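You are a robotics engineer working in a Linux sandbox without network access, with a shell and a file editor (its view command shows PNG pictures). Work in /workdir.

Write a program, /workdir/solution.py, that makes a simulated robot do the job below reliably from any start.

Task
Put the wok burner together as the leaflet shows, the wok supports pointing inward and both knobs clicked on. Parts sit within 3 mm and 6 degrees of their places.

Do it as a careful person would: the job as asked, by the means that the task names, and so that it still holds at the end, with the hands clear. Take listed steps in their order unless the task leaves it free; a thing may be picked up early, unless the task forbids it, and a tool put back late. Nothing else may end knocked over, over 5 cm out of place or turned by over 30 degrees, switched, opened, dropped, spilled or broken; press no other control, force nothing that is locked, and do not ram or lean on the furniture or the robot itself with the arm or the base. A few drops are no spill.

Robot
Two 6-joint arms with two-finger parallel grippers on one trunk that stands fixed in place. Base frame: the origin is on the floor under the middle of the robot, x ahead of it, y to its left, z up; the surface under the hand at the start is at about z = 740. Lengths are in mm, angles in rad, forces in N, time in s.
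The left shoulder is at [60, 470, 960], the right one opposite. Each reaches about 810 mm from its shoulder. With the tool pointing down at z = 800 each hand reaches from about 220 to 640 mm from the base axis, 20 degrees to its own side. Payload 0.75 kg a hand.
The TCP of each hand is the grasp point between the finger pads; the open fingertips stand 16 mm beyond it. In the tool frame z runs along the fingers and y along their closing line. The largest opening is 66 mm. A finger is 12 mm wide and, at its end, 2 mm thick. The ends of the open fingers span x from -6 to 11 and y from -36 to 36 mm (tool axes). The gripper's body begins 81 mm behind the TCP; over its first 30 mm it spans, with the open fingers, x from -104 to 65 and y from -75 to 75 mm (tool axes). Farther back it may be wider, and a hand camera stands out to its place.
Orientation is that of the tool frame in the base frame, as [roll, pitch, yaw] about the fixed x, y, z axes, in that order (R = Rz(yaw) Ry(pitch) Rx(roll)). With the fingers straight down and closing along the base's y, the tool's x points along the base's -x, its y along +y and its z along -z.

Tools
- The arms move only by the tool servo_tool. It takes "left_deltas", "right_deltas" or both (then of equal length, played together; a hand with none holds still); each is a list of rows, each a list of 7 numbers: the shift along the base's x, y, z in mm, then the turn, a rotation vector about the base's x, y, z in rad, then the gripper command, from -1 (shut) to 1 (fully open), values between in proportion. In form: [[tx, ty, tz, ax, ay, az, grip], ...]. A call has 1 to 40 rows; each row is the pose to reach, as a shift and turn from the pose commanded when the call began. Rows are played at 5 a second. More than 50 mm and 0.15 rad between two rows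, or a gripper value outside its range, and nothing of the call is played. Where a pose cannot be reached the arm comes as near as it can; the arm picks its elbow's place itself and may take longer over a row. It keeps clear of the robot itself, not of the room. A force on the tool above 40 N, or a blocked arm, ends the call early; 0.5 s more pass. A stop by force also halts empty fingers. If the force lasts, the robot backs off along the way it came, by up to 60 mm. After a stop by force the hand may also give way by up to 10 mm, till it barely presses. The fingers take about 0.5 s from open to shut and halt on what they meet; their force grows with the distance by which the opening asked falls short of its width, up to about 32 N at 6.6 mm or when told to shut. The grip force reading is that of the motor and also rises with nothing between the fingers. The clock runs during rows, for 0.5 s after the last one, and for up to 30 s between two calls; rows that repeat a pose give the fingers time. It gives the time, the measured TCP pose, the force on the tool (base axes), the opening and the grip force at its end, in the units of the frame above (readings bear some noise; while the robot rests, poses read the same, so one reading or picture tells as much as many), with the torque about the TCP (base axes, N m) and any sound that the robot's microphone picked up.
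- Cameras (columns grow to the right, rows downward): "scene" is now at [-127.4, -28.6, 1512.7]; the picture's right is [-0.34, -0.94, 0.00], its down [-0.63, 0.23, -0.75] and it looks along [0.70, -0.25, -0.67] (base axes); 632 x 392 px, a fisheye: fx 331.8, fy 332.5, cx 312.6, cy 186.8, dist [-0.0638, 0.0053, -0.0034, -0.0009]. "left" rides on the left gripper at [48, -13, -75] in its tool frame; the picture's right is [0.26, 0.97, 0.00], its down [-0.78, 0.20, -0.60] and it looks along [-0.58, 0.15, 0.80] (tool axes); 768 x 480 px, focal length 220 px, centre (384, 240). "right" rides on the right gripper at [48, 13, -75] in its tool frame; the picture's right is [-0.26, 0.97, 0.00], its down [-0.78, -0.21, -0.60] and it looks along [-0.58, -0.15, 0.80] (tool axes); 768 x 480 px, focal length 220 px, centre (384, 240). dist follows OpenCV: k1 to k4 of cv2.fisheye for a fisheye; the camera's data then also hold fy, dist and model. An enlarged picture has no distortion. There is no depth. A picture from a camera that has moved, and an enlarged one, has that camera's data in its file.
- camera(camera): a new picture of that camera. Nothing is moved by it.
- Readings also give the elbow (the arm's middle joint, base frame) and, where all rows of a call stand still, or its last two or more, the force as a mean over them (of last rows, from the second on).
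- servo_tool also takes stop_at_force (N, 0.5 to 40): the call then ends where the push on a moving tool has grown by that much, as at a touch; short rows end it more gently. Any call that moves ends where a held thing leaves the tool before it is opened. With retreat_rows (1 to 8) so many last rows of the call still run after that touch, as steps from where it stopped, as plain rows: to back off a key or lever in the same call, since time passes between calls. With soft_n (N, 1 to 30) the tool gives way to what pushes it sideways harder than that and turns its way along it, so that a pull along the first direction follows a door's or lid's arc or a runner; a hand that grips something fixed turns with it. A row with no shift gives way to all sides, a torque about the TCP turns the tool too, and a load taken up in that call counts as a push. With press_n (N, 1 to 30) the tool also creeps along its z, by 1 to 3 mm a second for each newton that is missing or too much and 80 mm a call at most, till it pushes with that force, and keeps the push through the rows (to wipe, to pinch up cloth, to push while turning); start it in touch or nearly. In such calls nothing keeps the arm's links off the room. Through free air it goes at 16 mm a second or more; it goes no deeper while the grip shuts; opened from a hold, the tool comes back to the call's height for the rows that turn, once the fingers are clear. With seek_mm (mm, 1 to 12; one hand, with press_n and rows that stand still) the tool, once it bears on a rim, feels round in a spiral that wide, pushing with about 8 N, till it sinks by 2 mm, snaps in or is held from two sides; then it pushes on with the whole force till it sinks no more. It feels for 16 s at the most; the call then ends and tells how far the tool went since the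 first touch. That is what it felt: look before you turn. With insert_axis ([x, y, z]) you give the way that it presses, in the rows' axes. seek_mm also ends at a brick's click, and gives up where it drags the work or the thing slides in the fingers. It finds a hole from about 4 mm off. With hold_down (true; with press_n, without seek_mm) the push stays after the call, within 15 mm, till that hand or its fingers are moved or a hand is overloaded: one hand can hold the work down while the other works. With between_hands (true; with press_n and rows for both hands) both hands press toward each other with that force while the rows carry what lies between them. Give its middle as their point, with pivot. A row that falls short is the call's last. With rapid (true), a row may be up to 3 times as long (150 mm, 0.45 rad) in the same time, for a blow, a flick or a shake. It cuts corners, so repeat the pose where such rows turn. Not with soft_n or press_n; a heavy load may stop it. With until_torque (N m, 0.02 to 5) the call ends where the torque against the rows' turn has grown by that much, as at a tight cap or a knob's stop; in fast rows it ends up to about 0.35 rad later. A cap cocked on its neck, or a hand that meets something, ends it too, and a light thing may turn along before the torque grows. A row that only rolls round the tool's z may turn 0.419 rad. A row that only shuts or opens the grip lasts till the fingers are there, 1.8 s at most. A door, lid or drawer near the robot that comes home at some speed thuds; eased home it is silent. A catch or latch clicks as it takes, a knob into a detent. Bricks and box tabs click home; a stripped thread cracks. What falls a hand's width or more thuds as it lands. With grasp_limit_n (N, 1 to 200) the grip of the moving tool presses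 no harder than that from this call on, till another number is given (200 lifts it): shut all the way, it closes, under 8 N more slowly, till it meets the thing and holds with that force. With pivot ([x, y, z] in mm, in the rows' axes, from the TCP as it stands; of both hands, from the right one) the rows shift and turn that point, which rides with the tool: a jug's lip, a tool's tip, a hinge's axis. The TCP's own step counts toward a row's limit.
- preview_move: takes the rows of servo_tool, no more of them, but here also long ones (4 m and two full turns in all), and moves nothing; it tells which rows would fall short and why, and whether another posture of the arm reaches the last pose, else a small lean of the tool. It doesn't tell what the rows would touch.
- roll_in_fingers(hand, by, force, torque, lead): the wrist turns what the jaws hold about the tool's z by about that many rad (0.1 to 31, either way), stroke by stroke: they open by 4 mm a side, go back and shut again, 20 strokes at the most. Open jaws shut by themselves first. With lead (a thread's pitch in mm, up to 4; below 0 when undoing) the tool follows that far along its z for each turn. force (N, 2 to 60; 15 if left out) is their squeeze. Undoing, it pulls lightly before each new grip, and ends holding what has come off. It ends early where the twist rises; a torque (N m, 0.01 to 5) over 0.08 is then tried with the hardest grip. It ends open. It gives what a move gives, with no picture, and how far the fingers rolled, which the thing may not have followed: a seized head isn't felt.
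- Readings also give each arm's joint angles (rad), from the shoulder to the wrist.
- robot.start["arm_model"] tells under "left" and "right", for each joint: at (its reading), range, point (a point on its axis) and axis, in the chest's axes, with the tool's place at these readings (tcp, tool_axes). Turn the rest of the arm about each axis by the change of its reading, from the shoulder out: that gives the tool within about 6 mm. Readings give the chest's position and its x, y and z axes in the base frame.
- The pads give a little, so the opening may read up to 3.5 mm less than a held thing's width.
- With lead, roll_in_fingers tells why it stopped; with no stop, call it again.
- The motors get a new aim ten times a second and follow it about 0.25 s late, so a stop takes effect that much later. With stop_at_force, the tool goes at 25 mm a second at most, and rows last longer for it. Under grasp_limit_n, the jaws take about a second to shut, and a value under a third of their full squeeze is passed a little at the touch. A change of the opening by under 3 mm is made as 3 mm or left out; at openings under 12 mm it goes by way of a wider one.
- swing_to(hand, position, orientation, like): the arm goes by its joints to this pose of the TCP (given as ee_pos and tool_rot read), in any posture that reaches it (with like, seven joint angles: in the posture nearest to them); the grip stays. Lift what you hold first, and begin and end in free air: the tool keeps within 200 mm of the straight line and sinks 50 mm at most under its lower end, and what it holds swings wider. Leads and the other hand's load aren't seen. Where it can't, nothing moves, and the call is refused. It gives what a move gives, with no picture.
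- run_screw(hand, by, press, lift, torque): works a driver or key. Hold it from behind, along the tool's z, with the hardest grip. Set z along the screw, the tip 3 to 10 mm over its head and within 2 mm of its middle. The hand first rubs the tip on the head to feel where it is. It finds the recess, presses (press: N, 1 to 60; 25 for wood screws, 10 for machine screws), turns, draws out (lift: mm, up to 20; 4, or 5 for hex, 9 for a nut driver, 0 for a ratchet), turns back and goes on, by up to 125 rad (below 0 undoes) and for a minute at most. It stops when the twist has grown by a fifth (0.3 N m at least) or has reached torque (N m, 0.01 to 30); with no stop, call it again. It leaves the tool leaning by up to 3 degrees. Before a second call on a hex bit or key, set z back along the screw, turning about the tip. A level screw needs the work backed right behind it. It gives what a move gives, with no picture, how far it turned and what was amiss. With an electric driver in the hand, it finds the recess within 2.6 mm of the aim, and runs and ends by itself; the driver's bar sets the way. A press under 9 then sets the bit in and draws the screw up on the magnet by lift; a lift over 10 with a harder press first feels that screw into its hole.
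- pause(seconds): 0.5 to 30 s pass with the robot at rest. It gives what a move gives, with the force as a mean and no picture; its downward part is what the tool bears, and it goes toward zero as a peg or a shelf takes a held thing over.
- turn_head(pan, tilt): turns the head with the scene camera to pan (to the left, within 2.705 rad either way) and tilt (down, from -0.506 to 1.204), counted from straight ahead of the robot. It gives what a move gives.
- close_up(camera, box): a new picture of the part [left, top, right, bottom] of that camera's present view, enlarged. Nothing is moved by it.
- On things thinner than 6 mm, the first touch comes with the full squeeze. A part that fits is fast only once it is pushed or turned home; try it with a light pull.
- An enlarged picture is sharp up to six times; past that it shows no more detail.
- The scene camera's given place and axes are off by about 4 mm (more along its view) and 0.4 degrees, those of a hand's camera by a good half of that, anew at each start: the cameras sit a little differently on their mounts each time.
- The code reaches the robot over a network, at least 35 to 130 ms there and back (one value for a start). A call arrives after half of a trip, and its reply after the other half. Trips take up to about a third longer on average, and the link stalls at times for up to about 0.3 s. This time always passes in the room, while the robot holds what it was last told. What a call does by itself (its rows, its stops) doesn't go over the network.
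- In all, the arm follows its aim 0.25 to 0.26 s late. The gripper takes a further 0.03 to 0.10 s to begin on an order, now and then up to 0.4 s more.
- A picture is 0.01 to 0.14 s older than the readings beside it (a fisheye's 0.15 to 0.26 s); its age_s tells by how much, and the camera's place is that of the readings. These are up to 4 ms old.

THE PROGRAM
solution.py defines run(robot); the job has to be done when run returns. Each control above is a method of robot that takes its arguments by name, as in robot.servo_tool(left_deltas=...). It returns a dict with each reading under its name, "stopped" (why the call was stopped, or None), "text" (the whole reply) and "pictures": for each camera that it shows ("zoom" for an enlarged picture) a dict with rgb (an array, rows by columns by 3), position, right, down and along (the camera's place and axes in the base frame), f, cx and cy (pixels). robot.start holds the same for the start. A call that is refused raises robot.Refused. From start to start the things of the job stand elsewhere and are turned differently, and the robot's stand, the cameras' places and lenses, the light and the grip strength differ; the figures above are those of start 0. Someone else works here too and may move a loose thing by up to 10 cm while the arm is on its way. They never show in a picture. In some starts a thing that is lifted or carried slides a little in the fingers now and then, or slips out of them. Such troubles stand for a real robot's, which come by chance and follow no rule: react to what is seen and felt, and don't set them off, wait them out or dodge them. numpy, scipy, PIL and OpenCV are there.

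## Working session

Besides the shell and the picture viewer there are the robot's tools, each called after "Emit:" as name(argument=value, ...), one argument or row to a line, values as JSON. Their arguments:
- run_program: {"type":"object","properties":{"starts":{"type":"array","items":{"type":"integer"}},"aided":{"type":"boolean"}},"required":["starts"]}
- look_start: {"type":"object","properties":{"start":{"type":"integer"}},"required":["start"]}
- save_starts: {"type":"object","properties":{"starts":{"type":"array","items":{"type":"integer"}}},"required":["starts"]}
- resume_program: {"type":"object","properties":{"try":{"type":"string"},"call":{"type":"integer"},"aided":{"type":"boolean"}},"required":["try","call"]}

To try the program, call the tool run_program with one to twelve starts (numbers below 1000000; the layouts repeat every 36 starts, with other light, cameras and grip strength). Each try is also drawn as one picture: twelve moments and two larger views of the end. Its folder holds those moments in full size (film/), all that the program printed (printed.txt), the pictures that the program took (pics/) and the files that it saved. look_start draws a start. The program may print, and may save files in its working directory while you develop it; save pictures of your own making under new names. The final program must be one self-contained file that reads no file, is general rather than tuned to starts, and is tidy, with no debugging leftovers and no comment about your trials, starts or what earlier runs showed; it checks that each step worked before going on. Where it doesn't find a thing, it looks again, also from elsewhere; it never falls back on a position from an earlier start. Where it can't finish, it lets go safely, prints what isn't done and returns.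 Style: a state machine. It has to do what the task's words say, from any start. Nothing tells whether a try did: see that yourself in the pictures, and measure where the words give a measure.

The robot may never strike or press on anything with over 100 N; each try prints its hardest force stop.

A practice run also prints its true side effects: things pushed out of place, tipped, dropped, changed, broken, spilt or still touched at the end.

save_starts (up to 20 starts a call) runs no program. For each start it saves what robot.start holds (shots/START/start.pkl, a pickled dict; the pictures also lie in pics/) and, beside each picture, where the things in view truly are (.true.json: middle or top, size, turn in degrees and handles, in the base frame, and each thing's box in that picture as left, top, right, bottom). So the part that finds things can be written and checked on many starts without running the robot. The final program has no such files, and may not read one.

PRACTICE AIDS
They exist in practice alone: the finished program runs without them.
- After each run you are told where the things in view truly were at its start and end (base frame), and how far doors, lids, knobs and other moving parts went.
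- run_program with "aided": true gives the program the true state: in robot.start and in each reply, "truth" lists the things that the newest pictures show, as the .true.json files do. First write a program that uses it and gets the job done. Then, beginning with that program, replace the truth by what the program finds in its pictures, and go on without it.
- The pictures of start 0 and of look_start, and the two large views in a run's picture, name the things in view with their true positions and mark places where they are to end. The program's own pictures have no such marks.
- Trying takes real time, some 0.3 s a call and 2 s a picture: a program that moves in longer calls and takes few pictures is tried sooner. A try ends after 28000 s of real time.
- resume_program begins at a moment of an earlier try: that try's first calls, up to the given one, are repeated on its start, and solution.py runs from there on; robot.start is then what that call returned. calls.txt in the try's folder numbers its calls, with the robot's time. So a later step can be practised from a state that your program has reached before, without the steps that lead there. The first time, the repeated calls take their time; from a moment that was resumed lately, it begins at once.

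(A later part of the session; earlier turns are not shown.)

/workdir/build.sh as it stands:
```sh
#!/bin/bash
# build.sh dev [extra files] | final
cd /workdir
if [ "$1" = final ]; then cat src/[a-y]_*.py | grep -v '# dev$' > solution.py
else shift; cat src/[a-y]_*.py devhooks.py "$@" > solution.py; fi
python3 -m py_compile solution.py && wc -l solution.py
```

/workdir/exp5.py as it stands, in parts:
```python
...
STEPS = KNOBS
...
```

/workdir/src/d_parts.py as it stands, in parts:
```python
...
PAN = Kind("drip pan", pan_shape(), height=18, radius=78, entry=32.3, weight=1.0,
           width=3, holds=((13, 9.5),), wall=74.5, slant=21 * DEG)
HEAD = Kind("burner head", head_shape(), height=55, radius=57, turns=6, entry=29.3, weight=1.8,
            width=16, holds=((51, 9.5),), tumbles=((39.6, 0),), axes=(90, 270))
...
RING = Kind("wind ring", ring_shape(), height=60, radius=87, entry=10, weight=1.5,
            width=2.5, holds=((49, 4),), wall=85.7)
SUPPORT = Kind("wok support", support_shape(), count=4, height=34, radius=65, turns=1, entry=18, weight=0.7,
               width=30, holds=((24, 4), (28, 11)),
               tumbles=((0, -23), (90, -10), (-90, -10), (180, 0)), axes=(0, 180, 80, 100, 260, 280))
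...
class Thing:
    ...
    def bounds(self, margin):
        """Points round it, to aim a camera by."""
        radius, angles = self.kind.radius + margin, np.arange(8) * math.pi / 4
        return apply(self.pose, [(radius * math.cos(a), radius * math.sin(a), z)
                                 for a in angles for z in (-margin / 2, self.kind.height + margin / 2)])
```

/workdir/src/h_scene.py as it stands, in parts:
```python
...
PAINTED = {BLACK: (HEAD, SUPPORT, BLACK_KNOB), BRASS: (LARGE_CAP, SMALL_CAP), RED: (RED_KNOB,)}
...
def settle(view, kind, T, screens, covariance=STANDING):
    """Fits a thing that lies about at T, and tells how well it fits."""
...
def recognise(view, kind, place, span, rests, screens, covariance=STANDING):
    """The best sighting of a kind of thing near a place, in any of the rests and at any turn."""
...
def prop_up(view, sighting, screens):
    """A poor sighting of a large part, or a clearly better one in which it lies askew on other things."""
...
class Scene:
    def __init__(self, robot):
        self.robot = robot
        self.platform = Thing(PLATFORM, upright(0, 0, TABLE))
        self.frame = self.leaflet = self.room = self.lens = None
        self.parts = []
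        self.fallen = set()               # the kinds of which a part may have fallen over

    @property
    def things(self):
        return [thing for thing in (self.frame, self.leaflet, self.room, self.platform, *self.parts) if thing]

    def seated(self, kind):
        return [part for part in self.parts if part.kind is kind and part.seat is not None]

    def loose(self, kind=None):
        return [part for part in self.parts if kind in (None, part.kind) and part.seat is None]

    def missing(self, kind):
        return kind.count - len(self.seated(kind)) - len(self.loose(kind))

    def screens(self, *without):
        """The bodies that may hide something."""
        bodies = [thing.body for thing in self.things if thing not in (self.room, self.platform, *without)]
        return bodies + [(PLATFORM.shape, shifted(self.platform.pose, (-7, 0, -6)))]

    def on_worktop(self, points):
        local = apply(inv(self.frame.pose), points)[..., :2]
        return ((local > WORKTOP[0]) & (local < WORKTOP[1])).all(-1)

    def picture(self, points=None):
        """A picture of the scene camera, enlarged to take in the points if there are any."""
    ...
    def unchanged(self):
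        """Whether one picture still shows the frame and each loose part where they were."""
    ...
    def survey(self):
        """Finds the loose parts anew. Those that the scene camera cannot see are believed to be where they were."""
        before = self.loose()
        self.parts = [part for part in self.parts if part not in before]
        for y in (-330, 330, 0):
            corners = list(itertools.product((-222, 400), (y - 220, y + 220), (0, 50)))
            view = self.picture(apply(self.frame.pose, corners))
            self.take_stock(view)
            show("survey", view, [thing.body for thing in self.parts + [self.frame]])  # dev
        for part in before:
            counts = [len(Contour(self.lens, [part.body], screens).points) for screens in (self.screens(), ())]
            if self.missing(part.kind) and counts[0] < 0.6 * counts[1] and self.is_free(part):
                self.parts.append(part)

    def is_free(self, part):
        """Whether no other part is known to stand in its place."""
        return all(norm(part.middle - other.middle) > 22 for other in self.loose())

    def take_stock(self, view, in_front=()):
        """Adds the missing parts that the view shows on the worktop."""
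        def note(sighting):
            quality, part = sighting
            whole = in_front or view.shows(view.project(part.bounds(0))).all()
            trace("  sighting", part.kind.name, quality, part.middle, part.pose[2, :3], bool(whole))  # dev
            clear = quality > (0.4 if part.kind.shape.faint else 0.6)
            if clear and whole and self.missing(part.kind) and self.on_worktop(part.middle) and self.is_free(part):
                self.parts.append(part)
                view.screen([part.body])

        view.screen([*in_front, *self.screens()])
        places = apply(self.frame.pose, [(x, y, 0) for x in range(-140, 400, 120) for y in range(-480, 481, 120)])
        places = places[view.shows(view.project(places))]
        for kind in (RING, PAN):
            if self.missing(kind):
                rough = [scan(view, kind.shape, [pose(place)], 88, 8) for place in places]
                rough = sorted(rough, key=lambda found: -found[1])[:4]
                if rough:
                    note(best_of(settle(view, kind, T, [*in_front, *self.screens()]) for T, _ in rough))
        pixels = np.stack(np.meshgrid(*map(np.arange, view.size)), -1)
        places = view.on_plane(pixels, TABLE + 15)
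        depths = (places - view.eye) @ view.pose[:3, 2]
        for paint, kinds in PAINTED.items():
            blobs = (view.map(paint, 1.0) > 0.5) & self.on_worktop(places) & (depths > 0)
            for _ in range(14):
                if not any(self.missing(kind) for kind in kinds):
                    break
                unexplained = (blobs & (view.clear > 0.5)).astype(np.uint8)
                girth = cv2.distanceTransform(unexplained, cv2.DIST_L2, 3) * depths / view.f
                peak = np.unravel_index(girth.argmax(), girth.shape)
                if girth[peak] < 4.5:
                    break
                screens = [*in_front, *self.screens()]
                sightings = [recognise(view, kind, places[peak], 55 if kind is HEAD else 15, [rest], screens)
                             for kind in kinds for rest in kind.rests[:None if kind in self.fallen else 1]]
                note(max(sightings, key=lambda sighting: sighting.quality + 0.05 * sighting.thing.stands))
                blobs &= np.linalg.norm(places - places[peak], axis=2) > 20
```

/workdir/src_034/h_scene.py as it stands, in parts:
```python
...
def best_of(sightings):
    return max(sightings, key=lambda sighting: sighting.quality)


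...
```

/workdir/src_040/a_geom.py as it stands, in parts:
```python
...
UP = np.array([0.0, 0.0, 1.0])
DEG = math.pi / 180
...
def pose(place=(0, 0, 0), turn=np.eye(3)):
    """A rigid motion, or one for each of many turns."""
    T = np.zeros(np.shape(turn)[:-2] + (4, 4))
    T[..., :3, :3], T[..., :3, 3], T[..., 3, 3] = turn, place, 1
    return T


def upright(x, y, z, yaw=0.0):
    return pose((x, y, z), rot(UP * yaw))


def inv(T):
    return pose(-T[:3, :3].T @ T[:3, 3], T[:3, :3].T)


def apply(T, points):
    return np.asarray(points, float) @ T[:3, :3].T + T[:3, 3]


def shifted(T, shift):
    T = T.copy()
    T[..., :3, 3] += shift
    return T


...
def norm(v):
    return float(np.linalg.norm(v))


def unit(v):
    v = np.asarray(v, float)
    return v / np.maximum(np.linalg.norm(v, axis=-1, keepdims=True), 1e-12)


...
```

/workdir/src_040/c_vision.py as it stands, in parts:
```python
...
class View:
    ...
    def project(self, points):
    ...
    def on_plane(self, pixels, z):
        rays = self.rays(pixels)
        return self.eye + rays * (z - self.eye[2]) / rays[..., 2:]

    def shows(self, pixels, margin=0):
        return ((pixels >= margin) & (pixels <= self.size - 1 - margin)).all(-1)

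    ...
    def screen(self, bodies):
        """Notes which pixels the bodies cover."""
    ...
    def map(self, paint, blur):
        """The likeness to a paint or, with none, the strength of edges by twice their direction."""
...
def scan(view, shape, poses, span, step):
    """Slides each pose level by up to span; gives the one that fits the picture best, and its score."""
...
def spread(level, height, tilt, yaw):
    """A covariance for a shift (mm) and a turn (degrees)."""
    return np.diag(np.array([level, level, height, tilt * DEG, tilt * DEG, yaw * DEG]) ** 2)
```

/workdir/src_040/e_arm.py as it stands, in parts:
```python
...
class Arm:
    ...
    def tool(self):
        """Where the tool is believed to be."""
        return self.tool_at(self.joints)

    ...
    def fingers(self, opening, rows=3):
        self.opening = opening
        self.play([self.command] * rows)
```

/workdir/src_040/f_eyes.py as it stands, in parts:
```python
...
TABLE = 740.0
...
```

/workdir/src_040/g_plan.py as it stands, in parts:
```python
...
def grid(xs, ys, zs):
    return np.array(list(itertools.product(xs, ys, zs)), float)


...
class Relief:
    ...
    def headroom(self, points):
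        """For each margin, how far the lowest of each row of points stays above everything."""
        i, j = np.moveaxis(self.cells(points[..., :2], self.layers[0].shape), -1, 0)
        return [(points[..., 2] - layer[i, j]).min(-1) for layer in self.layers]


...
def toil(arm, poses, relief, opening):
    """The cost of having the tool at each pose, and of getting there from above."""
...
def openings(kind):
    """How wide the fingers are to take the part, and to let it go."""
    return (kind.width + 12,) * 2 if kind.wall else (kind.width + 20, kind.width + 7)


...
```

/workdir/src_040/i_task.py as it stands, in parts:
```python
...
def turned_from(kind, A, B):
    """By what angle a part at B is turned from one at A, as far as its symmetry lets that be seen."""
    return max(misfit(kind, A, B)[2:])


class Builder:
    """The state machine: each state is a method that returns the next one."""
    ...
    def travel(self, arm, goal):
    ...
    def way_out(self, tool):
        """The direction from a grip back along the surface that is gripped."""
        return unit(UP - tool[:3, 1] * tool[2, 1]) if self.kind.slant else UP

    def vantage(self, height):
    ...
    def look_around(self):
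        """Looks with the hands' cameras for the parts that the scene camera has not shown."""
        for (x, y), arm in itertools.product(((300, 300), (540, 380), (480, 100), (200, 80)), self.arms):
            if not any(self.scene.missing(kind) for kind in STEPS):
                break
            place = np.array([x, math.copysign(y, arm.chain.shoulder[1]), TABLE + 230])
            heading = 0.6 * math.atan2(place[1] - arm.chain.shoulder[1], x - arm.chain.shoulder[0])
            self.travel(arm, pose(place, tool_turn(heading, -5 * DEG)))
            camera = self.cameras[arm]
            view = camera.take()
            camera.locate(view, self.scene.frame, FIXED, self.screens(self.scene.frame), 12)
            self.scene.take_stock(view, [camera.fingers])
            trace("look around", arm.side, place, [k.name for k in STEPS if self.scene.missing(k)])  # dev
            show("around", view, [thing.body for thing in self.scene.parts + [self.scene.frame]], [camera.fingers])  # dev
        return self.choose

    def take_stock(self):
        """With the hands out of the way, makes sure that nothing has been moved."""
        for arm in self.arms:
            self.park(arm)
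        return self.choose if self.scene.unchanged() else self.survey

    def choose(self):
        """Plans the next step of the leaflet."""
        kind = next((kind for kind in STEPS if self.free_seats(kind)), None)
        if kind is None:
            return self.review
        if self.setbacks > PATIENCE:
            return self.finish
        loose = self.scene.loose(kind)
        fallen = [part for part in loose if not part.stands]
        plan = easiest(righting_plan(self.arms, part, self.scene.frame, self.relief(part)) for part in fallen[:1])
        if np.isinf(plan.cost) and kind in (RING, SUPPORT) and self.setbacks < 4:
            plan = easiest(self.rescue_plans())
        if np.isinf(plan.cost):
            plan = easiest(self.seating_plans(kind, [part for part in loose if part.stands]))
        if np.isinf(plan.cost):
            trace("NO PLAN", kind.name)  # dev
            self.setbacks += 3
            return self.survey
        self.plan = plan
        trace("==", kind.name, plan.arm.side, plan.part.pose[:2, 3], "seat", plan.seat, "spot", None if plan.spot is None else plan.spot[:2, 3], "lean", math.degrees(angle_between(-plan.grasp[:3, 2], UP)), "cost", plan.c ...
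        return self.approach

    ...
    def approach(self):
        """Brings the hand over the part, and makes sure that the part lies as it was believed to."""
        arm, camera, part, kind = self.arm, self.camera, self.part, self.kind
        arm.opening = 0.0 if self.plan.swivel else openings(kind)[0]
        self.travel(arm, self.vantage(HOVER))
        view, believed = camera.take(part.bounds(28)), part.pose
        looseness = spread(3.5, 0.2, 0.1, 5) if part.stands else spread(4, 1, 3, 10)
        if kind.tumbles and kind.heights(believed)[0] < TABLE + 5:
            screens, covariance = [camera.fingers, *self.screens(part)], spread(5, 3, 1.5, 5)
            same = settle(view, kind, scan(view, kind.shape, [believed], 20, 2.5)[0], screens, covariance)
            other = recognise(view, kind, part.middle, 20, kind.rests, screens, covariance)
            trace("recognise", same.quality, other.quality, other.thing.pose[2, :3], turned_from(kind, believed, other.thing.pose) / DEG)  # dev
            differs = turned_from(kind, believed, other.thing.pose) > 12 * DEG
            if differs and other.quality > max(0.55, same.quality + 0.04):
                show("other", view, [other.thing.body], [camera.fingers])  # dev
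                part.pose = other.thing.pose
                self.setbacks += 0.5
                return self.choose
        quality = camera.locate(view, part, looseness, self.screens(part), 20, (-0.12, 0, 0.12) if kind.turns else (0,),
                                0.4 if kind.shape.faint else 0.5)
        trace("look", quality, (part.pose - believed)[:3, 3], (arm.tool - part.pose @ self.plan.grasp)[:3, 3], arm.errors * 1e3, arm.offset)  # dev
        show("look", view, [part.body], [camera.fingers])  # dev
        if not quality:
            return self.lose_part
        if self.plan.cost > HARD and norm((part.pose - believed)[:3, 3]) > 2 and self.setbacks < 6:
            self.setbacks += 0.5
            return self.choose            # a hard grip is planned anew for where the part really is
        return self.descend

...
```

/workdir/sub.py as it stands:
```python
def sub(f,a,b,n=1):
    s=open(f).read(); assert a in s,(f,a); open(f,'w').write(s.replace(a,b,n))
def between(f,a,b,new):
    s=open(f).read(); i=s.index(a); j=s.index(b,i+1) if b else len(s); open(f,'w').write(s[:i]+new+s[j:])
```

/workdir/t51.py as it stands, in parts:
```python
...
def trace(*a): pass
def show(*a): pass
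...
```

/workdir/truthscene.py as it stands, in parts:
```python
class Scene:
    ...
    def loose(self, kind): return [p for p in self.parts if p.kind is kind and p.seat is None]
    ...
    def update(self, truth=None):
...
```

```bash
cd /workdir && cat > ed.py <<'E'
from sub import *
h='src/h_scene.py'
sub(h,'''        self.parts = [part for part in self.parts if part not in before]
        for y in (-330, 330, 0):
            corners = list(itertools.product((-222, 400), (y - 220, y + 220), (0, 50)))
            view = self.picture(apply(self.frame.pose, corners))
            self.take_stock(view)
''','''        self.parts = [part for part in self.parts if part not in before]
        views = [self.picture(apply(self.frame.pose, grid((-222, 400), (y - 220, y + 220), (0, 50))))
                 for y in (-330, 330, 0)]
        for view in views:
            self.take_stock(view)
''')
sub(h,'''                self.parts.append(part)

    def is_free''','''                self.parts.append(part)
        if self.fallen and not self.fallen.issuperset(self.lacking):      # what falls may knock others over
            self.fallen.update(self.lacking)
            for view in views:
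                self.take_stock(view)
                show("survey", view, [thing.body for thing in self.parts + [self.frame]])  # dev

    def is_free''')
sub(h,'''    def screens(self, *without):''','''    @property
    def lacking(self):
        return [kind for kind in STEPS if self.missing(kind)]

    def screens(self, *without):''')
between(h,'''    def take_stock(self, view, in_front=()):''',None,'''    def take_stock(self, view, in_front=()):
        """Adds the missing parts that the view shows on the worktop."""
        def likeliest(sightings):
            return max(sightings, key=lambda sighting: sighting.quality + 0.05 * sighting.thing.stands)

        def however_it_lies(sighting):
            kind = sighting.thing.kind
            return prop_up(view, sighting, screens) if kind in self.fallen and self.missing(kind) else sighting

        def identify(kind, place):
            rests, span = kind.rests if kind in self.fallen else kind.rests[:1], 55 if kind is HEAD else 15
            return however_it_lies(likeliest(recognise(view, kind, place, span, [rest], screens) for rest in rests))

        def note(sighting):
            quality, part = sighting
            whole = in_front or view.shows(view.project(part.bounds(0))).all()
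            trace("  sighting", part.kind.name, quality, part.middle, part.pose[2, :3], bool(whole))  # dev
            clear = quality > (0.4 if part.kind.shape.faint else 0.6)
            if clear and whole and self.missing(part.kind) and self.on_worktop(part.middle) and self.is_free(part):
                self.parts.append(part)
                screens.append(part.body)
                view.screen([part.body])

        screens = [*in_front, *self.screens()]
        view.screen(screens)
        places = apply(self.frame.pose, grid(range(-140, 400, 120), range(-480, 481, 120), [0]))
        places = places[view.shows(view.project(places))]
        for kind in (RING, PAN):
            if self.missing(kind) and len(places):
                rough = [scan(view, kind.shape, [pose(place)], 88, 8) for place in places]
                rough = sorted(rough, key=lambda found: -found[1])[:4]
                note(likeliest(however_it_lies(settle(view, kind, T, screens)) for T, _ in rough))
        pixels = np.stack(np.meshgrid(*map(np.arange, view.size)), -1)
        places = view.on_plane(pixels, TABLE + 15)
        depths = (places - view.eye) @ view.pose[:3, 2]
        for paint, kinds in PAINTED.items():
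            blobs = (view.map(paint, 1.0) > 0.5) & self.on_worktop(places) & (depths > 0)
            for _ in range(14):
                if not any(self.missing(kind) for kind in kinds):
                    break
                unexplained = (blobs & (view.clear > 0.5)).astype(np.uint8)
                girth = cv2.distanceTransform(unexplained, cv2.DIST_L2, 3) * depths / view.f
                peak = np.unravel_index(girth.argmax(), girth.shape)
                if girth[peak] < 4.5:
                    break
                note(likeliest(identify(kind, places[peak]) for kind in kinds))
                blobs &= np.linalg.norm(places - places[peak], axis=2) > 20
''')
i='src/i_task.py'
sub(i,'''        return unit(UP - tool[:3, 1] * tool[2, 1]) if self.kind.slant else UP
''','''        return unit(UP - tool[:3, 1] * tool[2, 1]) if self.kind.slant or not self.part.stands else UP
''')
sub(i,'''            if not any(self.scene.missing(kind) for kind in STEPS):
''','''            if not self.scene.lacking:
''')
sub(i,'''        return self.choose if self.scene.unchanged() else self.survey
''','''        return self.choose if self.scene.unchanged() and not self.scene.lacking else self.survey
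''')
sub(i,'''        fallen = [part for part in loose if not part.stands]
''','''        fallen = [part for part in loose if kind.tumbles and part.tilt > 11 * DEG]
''')
sub(i,'''[part for part in loose if part.stands]))''','''[part for part in loose if part.tilt < 42 * DEG]))''')
sub(i,'''else spread(4, 1, 3, 10)''','''else spread(4, 2.5, 3, 10)''')
sub(i,'''            trace("recognise", same.quality''','''            if kind in self.scene.fallen:
                other = prop_up(view, best_of([same, other]), screens)
            trace("recognise", same.quality''')
sub(i,'''            differs = turned_from(kind, believed, other.thing.pose) > 12 * DEG
            if differs and other.quality > max(0.55, same.quality + 0.04):
''','''            margin = 0.04 if turned_from(kind, believed, other.thing.pose) > 12 * DEG else 0.15
            if other.quality > max(0.55, same.quality + margin):
''')
E
python3 ed.py; grep -n "def approach" -A32 src/i_task.py; cat exp5.py | head -50
```

```text
314:    def approach(self):
315-        """Brings the hand over the part, and makes sure that the part lies as it was believed to."""
316-        arm, camera, part, kind = self.arm, self.camera, self.part, self.kind
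317-        arm.opening = 0.0 if self.plan.swivel else openings(kind)[0]
318-        self.travel(arm, self.vantage(HOVER))
319-        view, believed = camera.take(part.bounds(28)), part.pose
320-        looseness = spread(3.5, 0.2, 0.1, 5) if part.stands else spread(4, 2.5, 3, 10)
321-        if kind.tumbles and kind.heights(believed)[0] < TABLE + 5:
322-            screens, covariance = [camera.fingers, *self.screens(part)], spread(5, 3, 1.5, 5)
323-            same = settle(view, kind, scan(view, kind.shape, [believed], 20, 2.5)[0], screens, covariance)
324-            other = recognise(view, kind, part.middle, 20, kind.rests, screens, covariance)
325-            if kind in self.scene.fallen:
326-                other = prop_up(view, best_of([same, other]), screens)
327-            trace("recognise", same.quality, other.quality, other.thing.pose[2, :3], turned_from(kind, believed, other.thing.pose) / DEG)  # dev
328-            margin = 0.04 if turned_from(kind, believed, other.thing.pose) > 12 * DEG else 0.15
329-            if other.quality > max(0.55, same.quality + margin):
330-                show("other", view, [other.thing.body], [camera.fingers])  # dev
331-                part.pose = other.thing.pose
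332-                self.setbacks += 0.5
333-                return self.choose
334-        quality = camera.locate(view, part, looseness, self.screens(part), 20, (-0.12, 0, 0.12) if kind.turns else (0,),
335-                                0.4 if kind.shape.faint else 0.5)
336-        trace("look", quality, (part.pose - believed)[:3, 3], (arm.tool - part.pose @ self.plan.grasp)[:3, 3], arm.errors * 1e3, arm.offset)  # dev
337-        show("look", view, [part.body], [camera.fingers])  # dev
338-        if not quality:
339-            return self.lose_part
340-        if self.plan.cost > HARD and norm((part.pose - believed)[:3, 3]) > 2 and self.setbacks < 6:
341-            self.setbacks += 0.5
342-            return self.choose            # a hard grip is planned anew for where the part really is
343-        return self.descend
344-
345-    def descend(self):
346-        """Comes down to just above the part, looks again, and goes on till the fingers are round it."""
# knob insertion experiment
STEPS = KNOBS
_lower = Builder.lower; _n = collections.Counter()
def lower(self):
    arm, kind, seat = self.arm, self.kind, self.seat
    _n[kind] += 1
    if _n[kind] > 14:
        return _lower(self)
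    out = []; g0 = self.grasp
    def note():
        p = (inv(seat) @ self.held)[:3, 3]
        out.append('%.1f,%.1f,%.1f' % tuple(p)); return p[2] < 8.5
    mode = 'AB'[_n[kind] % 2]
    if mode == 'A':
        for aim in (7, 5.5, 3):
            arm.nudge(seat @ pose(UP * aim) @ self.grasp)
            if note(): break
    else:
        arm.nudge(seat @ pose(UP * 11) @ self.grasp); note()
        for k in range(4):
            arm.push(-UP * 1.8, self.held[:3, 3], 3)
            if note(): break
    self.sight()
    aside, height, tilt, _ = misfit(kind, self.seat, self.held)
    trace("TRIAL", mode, *out, "| seen", (inv(seat) @ self.held)[:3, 3], "tilt %.1f" % (tilt / DEG), "swung %.1f" % (angle_between(g0[2, :3], self.grasp[2, :3]) / DEG), "F %.0f" % arm.force[2], arm.heard.count('snap'))
    arm.glide(shifted(arm.tool, UP * (kind.entry + 12 - height)), 4.0)
    return self.line_up if self.pinches() else self.drop_out
Builder.lower = lower
```

```bash
cd /workdir && cat > exp7.py <<'E'
# drop experiment: large parts are let go over other parts
_grip = Builder.grip; _drops = collections.Counter(); _run = run; _ON = [False]; _tick = Builder.tick_off
_WANT = {PAN: 3, HEAD: 3, RING: 3, SUPPORT: 4}
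_survey = Builder.survey
def grip(self):
    nxt = _grip(self)
    kind, arm = self.kind, self.arm
    if not _ON[0] or nxt not in (self.carry, self.set_down) or _drops[kind] >= _WANT.get(kind, 0) or self.plan.landing is not None:
        return nxt
    others = [p for p in self.scene.loose() if p is not self.part and p.kind.radius < 70]
    relief = self.relief(self.part)
    for _ in range(300):
        o = others[_rng.integers(len(others))]
        far = _rng.uniform(*{PAN: (20, 70), HEAD: (28, 50), RING: (78, 92), SUPPORT: (10, 30)}[kind])
        a = _rng.uniform(0, 2 * math.pi)
        p = o.pose[:3, 3] + far * np.array([math.cos(a), math.sin(a), 0])
        T = upright(p[0], p[1], TABLE + 30, a if kind is SUPPORT else _rng.uniform(0, 6.28))
        local = apply(inv(self.scene.frame.pose), p)
        if local[0] < -120 or abs(local[1]) > 440: continue
        room = relief.headroom(apply(T, kind.shape.edges[:, :3]))[1]
        if room < -15: continue
        T = shifted(T, UP * (8 - min(room, 5) + _rng.uniform(0, 25)))
        if toil(arm, (T @ self.grasp)[None], relief, 50)[0] < 3: break
    else:
        return nxt
    _drops[kind] += 1
    self.travel(arm, T @ self.grasp)
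    trace("#### TEST DROP", kind.name, T[:3, 3], "on", o.kind.name, o.pose[:2, 3])
    self.setbacks = 0
    try: arm.fingers(openings(kind)[0] + 6)
    except Blocked: pass
    return self.drop_out
Builder.grip = grip
def tick_off(self):
    nxt = _tick(self)
    return self.finish if _ON[0] and self.kind is SUPPORT and _drops[SUPPORT] >= _WANT[SUPPORT] else nxt
Builder.tick_off = tick_off
def run(robot):
    global STEPS, _rng
    truth = robot.start["truth"]
    things = truth if isinstance(truth, list) else [t for v in truth.values() for t in v]
    pan = next(t for t in things if t["name"] == "enamel drip pan")
    c = pan.get("centre") or pan.get("middle")
    _ON[0] = not (abs(c[0] - 652) < 2 and abs(c[1] + 342) < 2)
    _rng = np.random.default_rng(int(abs(robot.start["left_ee_pos"][0] * 10)))
    if _ON[0]: STEPS = (PAN, HEAD, RING, SUPPORT)
    _run(robot)
E
grep -n "truth" truthscene.py | head; ./build.sh dev exp7.py
```

```text
16:        self.platform = Thing(PLATFORM, upright(0, 0, TABLE)); self.room = Thing(SURROUNDINGS, self.frame.pose); self.stale = True; self.update(self.robot.start['truth'] + r['truth'])
17:    def update(self, truth=None):
19:        self.stale = False; truth = truth or self.robot.camera(camera='scene')['truth']
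21:        for t in truth:
2455 solution.py
```

Emit:
run_program(
  starts=[1001,2002,2003,2004,2005],
  aided=true,
)

```text
start 1001: the program ran to its end; ended at 463 s after 298 calls; force stops 0; side effects: none; picture: runs/042_start1001/film.png
truly, at the start (base frame, mm): enamel drip pan middle [652.0, -342.0, 749.0], turned -178.0 degrees; burner head middle [384.0, 260.0, 767.0], turned -87.0 degrees; small flame cap middle [327.0, 47.0, 752.0], turned 111.0 degrees; small flame cap middle [310.0, 149.0, 752.0], turned -167.0 degrees; small flame cap middle [534.0, -152.0, 752.0], turned -42.0 degrees; small flame cap middle [387.0, -141.0, 752.0], turned 45.0 degrees; small flame cap middle [352.0, -212.0, 752.0], turned -40.0 degrees; small flame cap middle [459.0, -324.0, 752.0], turned -171.0 degrees; large flame cap middle [379.0, -296.0, 752.0], turned 32.0 degrees; wind ring middle [591.0, 360.0, 770.0], turned 102.0 degrees; wok support middle [445.0, -122.0, 757.0], turned 93.0 degrees; wok support middle [471.0, -392.0, 757.0], turned 35.0 degrees; wok support middle [524.0, 520.0, 757.0], turned -82.0 degrees; wok support middle [447.0, 496.0, 757.0], turned -75.0 degrees; red valve knob middle [580.0, 217.0, 751.0], turned -161.0 degrees; black valve knob middle [421.0, 370.0, 751.0], turned 16.0 degrees
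truly, at the end (base frame, mm): enamel drip pan middle [507.0, 55.0, 773.0], turned -58.0 degrees; burner head middle [506.0, 55.0, 794.0], turned -151.0 degrees; small flame cap middle [545.0, 77.0, 818.0], turned 54.0 degrees; small flame cap middle [545.0, 31.0, 818.0], turned 107.0 degrees; small flame cap middle [466.0, 78.0, 819.0], turned -94.0 degrees; small flame cap middle [506.0, 101.0, 818.0], turned 42.0 degrees; small flame cap middle [505.0, 9.0, 818.0], turned -110.0 degrees; small flame cap middle [463.0, -178.0, 752.0], turned 127.0 degrees; large flame cap middle [505.0, 55.0, 818.0], turned -52.0 degrees; wind ring middle [591.0, 360.0, 770.0], turned 102.0 degrees; wok support middle [445.0, -122.0, 757.0], turned 93.0 degrees; wok support middle [471.0, -392.0, 757.0], turned 35.0 degrees; wok support middle [524.0, 520.0, 757.0], turned -82.0 degrees; wok support middle [447.0, 496.0, 757.0], turned -75.0 degrees; red valve knob middle [580.0, 217.0, 751.0], turned -161.0 degrees; black valve knob middle [421.0, 370.0, 751.0], turned 16.0 degrees
not done: 1 x small cap
not done: 1 x wind ring
not done: 4 x wok support
not done: 1 x red knob
not done: 1 x black knob

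start 2002: the program ran to its end; ended at 1323 s after 517 calls; force stops 0; side effects: none; picture: runs/042_start2002/film.png
truly, at the start (base frame, mm): enamel drip pan middle [569.0, -303.0, 749.0], turned -91.0 degrees; burner head middle [397.0, 99.0, 767.0], turned 39.0 degrees; small flame cap middle [312.0, -198.0, 752.0], turned 18.0 degrees; small flame cap middle [444.0, -477.0, 752.0], turned 157.0 degrees; small flame cap middle [510.0, -444.0, 752.0], turned -95.0 degrees; small flame cap middle [427.0, -249.0, 752.0], turned -15.0 degrees; small flame cap middle [320.0, -415.0, 752.0], turned -95.0 degrees; small flame cap middle [388.0, -519.0, 752.0], turned -15.0 degrees; large flame cap middle [344.0, -341.0, 752.0], turned -127.0 degrees; wind ring middle [592.0, 182.0, 770.0], turned -91.0 degrees; wok support middle [393.0, -422.0, 757.0], turned -171.0 degrees; wok support middle [606.0, -509.0, 757.0], turned -74.0 degrees; wok support middle [734.0, 333.0, 757.0], turned -41.0 degrees; wok support middle [573.0, 341.0, 757.0], turned -5.0 degrees; red valve knob middle [444.0, 286.0, 751.0], turned -178.0 degrees; black valve knob middle [346.0, 210.0, 751.0], turned 100.0 degrees
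truly, at the end (base frame, mm): enamel drip pan middle [506.0, -95.0, 773.0], turned 38.0 degrees; burner head middle [506.0, -95.0, 794.0], turned -149.0 degrees; small flame cap middle [312.0, -198.0, 752.0], turned 18.0 degrees; small flame cap middle [444.0, -477.0, 752.0], turned 157.0 degrees; small flame cap middle [514.0, -481.0, 752.0], turned -87.0 degrees; small flame cap middle [428.0, -251.0, 752.0], turned -14.0 degrees; small flame cap middle [320.0, -415.0, 752.0], turned -95.0 degrees; small flame cap middle [389.0, -519.0, 752.0], turned -15.0 degrees; large flame cap middle [344.0, -341.0, 752.0], turned -127.0 degrees; wind ring middle [505.0, -95.0, 794.0], turned -70.0 degrees; wok support middle [434.0, -452.0, 751.0], turned 22.0 degrees; wok support middle [404.0, -204.0, 779.0], turned -115.0 degrees; wok support middle [433.0, -23.0, 827.0], turned 135.0 degrees; wok support middle [382.0, 188.0, 757.0], turned 60.0 degrees; red valve knob middle [445.0, 286.0, 751.0], turned -178.0 degrees; black valve knob middle [330.0, 210.0, 751.0], turned 106.0 degrees
not done: 3 x wok support

start 2003: the program ran to its end; ended at 1716 s after 709 calls; force stops 0; side effects: none; picture: runs/042_start2003/film.png
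truly, at the start (base frame, mm): enamel drip pan middle [581.0, -356.0, 749.0], turned 173.0 degrees; burner head middle [500.0, 68.0, 767.0], turned -179.0 degrees; small flame cap middle [452.0, -360.0, 752.0], turned -104.0 degrees; small flame cap middle [419.0, -440.0, 752.0], turned 90.0 degrees; small flame cap middle [303.0, -456.0, 752.0], turned 121.0 degrees; small flame cap middle [546.0, -620.0, 752.0], turned 113.0 degrees; small flame cap middle [283.0, -183.0, 752.0], turned 96.0 degrees; small flame cap middle [475.0, -552.0, 752.0], turned -176.0 degrees; large flame cap middle [366.0, -444.0, 752.0], turned -149.0 degrees; wind ring middle [673.0, 200.0, 770.0], turned 82.0 degrees; wok support middle [343.0, -601.0, 757.0], turned 27.0 degrees; wok support middle [645.0, -515.0, 757.0], turned 67.0 degrees; wok support middle [349.0, 242.0, 757.0], turned -67.0 degrees; wok support middle [488.0, 223.0, 757.0], turned 25.0 degrees; red valve knob middle [614.0, -11.0, 751.0], turned 45.0 degrees; black valve knob middle [363.0, 63.0, 751.0], turned 69.0 degrees
truly, at the end (base frame, mm): enamel drip pan middle [457.0, -144.0, 773.0], turned 77.0 degrees; burner head middle [456.0, -145.0, 794.0], turned -150.0 degrees; small flame cap middle [456.0, -348.0, 752.0], turned -106.0 degrees; small flame cap middle [430.0, -451.0, 752.0], turned 97.0 degrees; small flame cap middle [303.0, -456.0, 752.0], turned 121.0 degrees; small flame cap middle [546.0, -620.0, 752.0], turned 113.0 degrees; small flame cap middle [283.0, -183.0, 752.0], turned 96.0 degrees; small flame cap middle [475.0, -552.0, 752.0], turned -176.0 degrees; large flame cap middle [362.0, -446.0, 752.0], turned -148.0 degrees; wind ring middle [456.0, -145.0, 794.0], turned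 -161.0 degrees; wok support middle [529.0, -72.0, 827.0], turned 45.0 degrees; wok support middle [583.0, 71.0, 757.0], turned 177.0 degrees; wok support middle [352.0, 234.0, 757.0], turned -49.0 degrees; wok support middle [498.0, 211.0, 757.0], turned 86.0 degrees; red valve knob middle [579.0, -425.0, 751.0], turned 110.0 degrees; black valve knob middle [363.0, 63.0, 751.0], turned 69.0 degrees
not done: 3 x wok support

start 2004: the program ran to its end; ended at 1136 s after 523 calls; force stops 0; side effects: none; picture: runs/042_start2004/film.png
truly, at the start (base frame, mm): enamel drip pan middle [506.0, -317.0, 749.0], turned -89.0 degrees; burner head middle [307.0, 106.0, 767.0], turned -96.0 degrees; small flame cap middle [271.0, -253.0, 752.0], turned -47.0 degrees; small flame cap middle [411.0, -563.0, 752.0], turned 62.0 degrees; small flame cap middle [494.0, -509.0, 752.0], turned -86.0 degrees; small flame cap middle [349.0, -599.0, 752.0], turned 134.0 degrees; small flame cap middle [360.0, -281.0, 752.0], turned 31.0 degrees; large flame cap middle [369.0, -494.0, 752.0], turned 29.0 degrees; wind ring middle [486.0, 141.0, 770.0], turned -100.0 degrees; wok support middle [284.0, -496.0, 757.0], turned -48.0 degrees; wok support middle [258.0, -407.0, 757.0], turned -9.0 degrees; wok support middle [334.0, 383.0, 757.0], turned -101.0 degrees; wok support middle [624.0, 284.0, 757.0], turned 172.0 degrees; red valve knob middle [263.0, 291.0, 751.0], turned -121.0 degrees; black valve knob middle [307.0, 206.0, 751.0], turned -143.0 degrees; burner frame middle [390.0, -95.0, 785.0], turned -90.0 degrees
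truly, at the end (base frame, mm): enamel drip pan middle [407.0, -95.0, 773.0], turned -8.0 degrees; burner head middle [406.0, -95.0, 794.0], turned -150.0 degrees; small flame cap middle [276.0, -254.0, 752.0], turned -51.0 degrees; small flame cap middle [411.0, -563.0, 752.0], turned 62.0 degrees; small flame cap middle [494.0, -509.0, 752.0], turned -86.0 degrees; small flame cap middle [219.0, -75.0, 752.0], turned 9.0 degrees; small flame cap middle [349.0, -599.0, 752.0], turned 134.0 degrees; small flame cap middle [371.0, -284.0, 752.0], turned 30.0 degrees; large flame cap middle [370.0, -493.0, 752.0], turned 30.0 degrees; wind ring middle [406.0, -95.0, 794.0], turned -51.0 degrees; wok support middle [359.0, -505.0, 782.0], turned 50.0 degrees; wok support middle [333.0, -168.0, 827.0], turned -135.0 degrees; wok support middle [334.0, 383.0, 757.0], turned -101.0 degrees; wok support middle [624.0, 311.0, 757.0], turned -144.0 degrees; red valve knob middle [261.0, 296.0, 751.0], turned -122.0 degrees; black valve knob middle [310.0, 197.0, 751.0], turned -143.0 degrees
not done: 3 x wok support

start 2005: the program ran to its end; ended at 1654 s after 700 calls; force stops 0; side effects: none; picture: runs/042_start2005/film.png
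truly, at the start (base frame, mm): enamel drip pan middle [455.0, -310.0, 749.0], turned -88.0 degrees; burner head middle [291.0, 143.0, 767.0], turned -180.0 degrees; small flame cap middle [280.0, -239.0, 752.0], turned 75.0 degrees; small flame cap middle [582.0, -292.0, 752.0], turned 83.0 degrees; small flame cap middle [461.0, -431.0, 752.0], turned -156.0 degrees; small flame cap middle [226.0, -172.0, 752.0], turned 51.0 degrees; small flame cap middle [510.0, -575.0, 752.0], turned -101.0 degrees; small flame cap middle [267.0, -380.0, 752.0], turned -62.0 degrees; large flame cap middle [269.0, -529.0, 752.0], turned -168.0 degrees; wind ring middle [499.0, 140.0, 770.0], turned -93.0 degrees; wok support middle [655.0, -452.0, 757.0], turned -5.0 degrees; wok support middle [388.0, -442.0, 757.0], turned -3.0 degrees; wok support middle [575.0, 290.0, 757.0], turned -45.0 degrees; wok support middle [255.0, 371.0, 757.0], turned -58.0 degrees; red valve knob middle [528.0, 383.0, 751.0], turned -149.0 degrees; black valve knob middle [394.0, 326.0, 751.0], turned 54.0 degrees
truly, at the end (base frame, mm): enamel drip pan middle [406.0, -96.0, 773.0], turned 22.0 degrees; burner head middle [406.0, -95.0, 794.0], turned -150.0 degrees; small flame cap middle [280.0, -239.0, 752.0], turned 75.0 degrees; small flame cap middle [583.0, -293.0, 752.0], turned 79.0 degrees; small flame cap middle [461.0, -431.0, 752.0], turned -156.0 degrees; small flame cap middle [226.0, -172.0, 752.0], turned 51.0 degrees; small flame cap middle [510.0, -575.0, 752.0], turned -101.0 degrees; small flame cap middle [266.0, -380.0, 752.0], turned -63.0 degrees; large flame cap middle [269.0, -529.0, 752.0], turned -168.0 degrees; wind ring middle [404.0, -94.0, 794.0], turned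 114.0 degrees; wok support middle [372.0, -274.0, 757.0], turned -64.0 degrees; wok support middle [479.0, -22.0, 827.0], turned 45.0 degrees; wok support middle [590.0, 247.0, 757.0], turned -115.0 degrees; wok support middle [213.0, 419.0, 757.0], turned -66.0 degrees; red valve knob middle [530.0, 389.0, 751.0], turned -143.0 degrees; black valve knob middle [397.0, 326.0, 751.0], turned 54.0 degrees
not done: 3 x wok support
```

```bash
cd /workdir; grep -v -E "assembly|  frame|  head|  crown|^lower |^at grasp|^push" runs/042_start1001/trace.txt | tail -60 | cut -c1-220; tail -12 runs/042_start1001/calls.txt
```

```text
  hold 0.60 gap 23.20 [ 0.1 -0.   0.1] [ 0.1 -0.1  0. ] #82
line up [ 0.1 -2.3 17.8] tilt 0.44 turn 0.00
  hold 0.79 gap 23.20 [-0.1  0.  -0. ] [-0.   0.1 -0. ] #83
line up [-0.8  2.6 21.9] tilt 0.32 turn 0.00
  hold 0.68 gap 23.20 [ 0.1 -0.1  0.1] [ 0. -0. -0.] #84
line up [-0.3 -0.1 19.8] tilt 0.07 turn 0.00
  hold 0.67 gap 22.90 [-0.4 -0.5  0.4] [-0.9  1.5 -0. ] #85
lowered [ 0.1  0.8 -0.1] tilt 0.08
placed 0.70 [-0.4  0.2  0.1] [ 0.1  0.  -0. ] #86
roll call [51.4 57.3 55.1 78.4 78.9 66.8 69.6 69.6 92.8]
NO PLAN small cap
  sighting wind ring 0.28 [ 772.7 -114.1  770. ] [0. 0. 1.] False
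  sighting wok support 0.99 [ 490.7 -382.7  757. ] [0. 0. 1.] True
  sighting wok support 0.98 [ 444.5 -102.3  757. ] [0. 0. 1.] True
  sighting small cap 0.85 [ 463.  -183.1  752.3] [-1.   0.   0.1] True #87
  sighting wind ring 0.61 [591.7 355.5 769.9] [0. 0. 1.] True
  sighting wok support 0.99 [529.2 491.1 757. ] [0. 0. 1.] True
  sighting wok support 0.99 [454.8 468.  757. ] [0. 0. 1.] True
  sighting black knob 0.91 [422.3 365.9 751. ] [0. 0. 1.] True
  sighting red knob 0.94 [581.3 212.1 751. ] [0. 0. 1.] True #88 #89
NO PLAN small cap
  sighting wind ring 0.29 [ 766.7 -113.   770. ] [0. 0. 1.] False
  sighting wok support 0.99 [ 490.7 -382.7  757. ] [0. 0. 1.] True
  sighting wok support 0.98 [ 444.5 -102.3  757. ] [0. 0. 1.] True
  sighting small cap 0.86 [ 463.  -183.1  752.3] [-1.   0.   0.1] True #90
  sighting wind ring 0.61 [591.6 355.5 769.9] [0. 0. 1.] True
  sighting wok support 0.99 [529.2 491.1 757. ] [0. 0. 1.] True
  sighting wok support 0.99 [454.8 468.  757. ] [0. 0. 1.] True
  sighting black knob 0.91 [422.3 366.  751. ] [0. 0. 1.] True
  sighting red knob 0.94 [581.4 212.  751. ] [0. 0. 1.] True #91 #92
NO PLAN small cap
  sighting wind ring 0.29 [ 772.7 -113.3  770. ] [0. 0. 1.] False
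  sighting wok support 0.99 [ 490.8 -382.7  757. ] [0. 0. 1.] True
  sighting wok support 0.98 [ 444.5 -102.3  757. ] [0. 0. 1.] True
  sighting small cap 0.85 [ 463.  -183.1  752.3] [-1.   0.   0.1] True #93
  sighting wind ring 0.61 [591.6 355.5 769.9] [0. 0. 1.] True
  sighting wok support 0.99 [529.2 491.1 757. ] [0. 0. 1.] True
  sighting wok support 0.99 [454.8 468.  757. ] [0. 0. 1.] True
  sighting black knob 0.91 [422.3 366.  751. ] [0. 0. 1.] True
  sighting red knob 0.94 [581.3 212.1 751. ] [0. 0. 1.] True #94 #95
NO PLAN small cap
  sighting wind ring 0.28 [ 772.6 -113.8  770. ] [0. 0. 1.] False
  sighting wok support 0.99 [ 490.7 -382.7  757. ] [0. 0. 1.] True
  sighting wok support 0.98 [ 444.5 -102.3  757. ] [0. 0. 1.] True
  sighting small cap 0.85 [ 463.  -183.1  752.3] [-1.   0.   0.1] True #96
  sighting wind ring 0.61 [591.7 355.5 769.9] [0. 0. 1.] True
  sighting wok support 0.99 [529.2 491.2 757. ] [0. 0. 1.] True
  sighting wok support 0.99 [454.8 468.  757. ] [0. 0. 1.] True
  sighting black knob 0.91 [422.3 366.  751. ] [0. 0. 1.] True
  sighting red knob 0.94 [581.3 212.  751. ] [0. 0. 1.] True #97 #98
NO PLAN small cap
  sighting wind ring 0.28 [ 772.3 -113.2  770. ] [0. 0. 1.] False
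  sighting wok support 0.99 [ 490.8 -382.7  757. ] [0. 0. 1.] True
  sighting wok support 0.98 [ 444.5 -102.3  757. ] [0. 0. 1.] True
  sighting small cap 0.86 [ 463.  -183.1  752.3] [-1.   0.   0.1] True #99
  sighting wind ring 0.61 [591.6 355.5 769.9] [0. 0. 1.] True
  sighting wok support 0.99 [529.2 491.1 757. ] [0. 0. 1.] True
  sighting wok support 0.99 [454.8 468.  757. ] [0. 0. 1.] True
  sighting black knob 0.91 [422.3 366.  751. ] [0. 0. 1.] True
  sighting red knob 0.93 [581.3 212.1 751. ] [0. 0. 1.] True #100 #101
287 440.3 s close_up
288 440.3 s close_up
289 440.4 s close_up
290 448.0 s close_up
291 448.1 s close_up
292 448.2 s close_up
293 455.6 s close_up
294 455.6 s close_up
295 455.7 s close_up
296 463.0 s close_up
297 463.0 s close_up
298 463.1 s close_up
```

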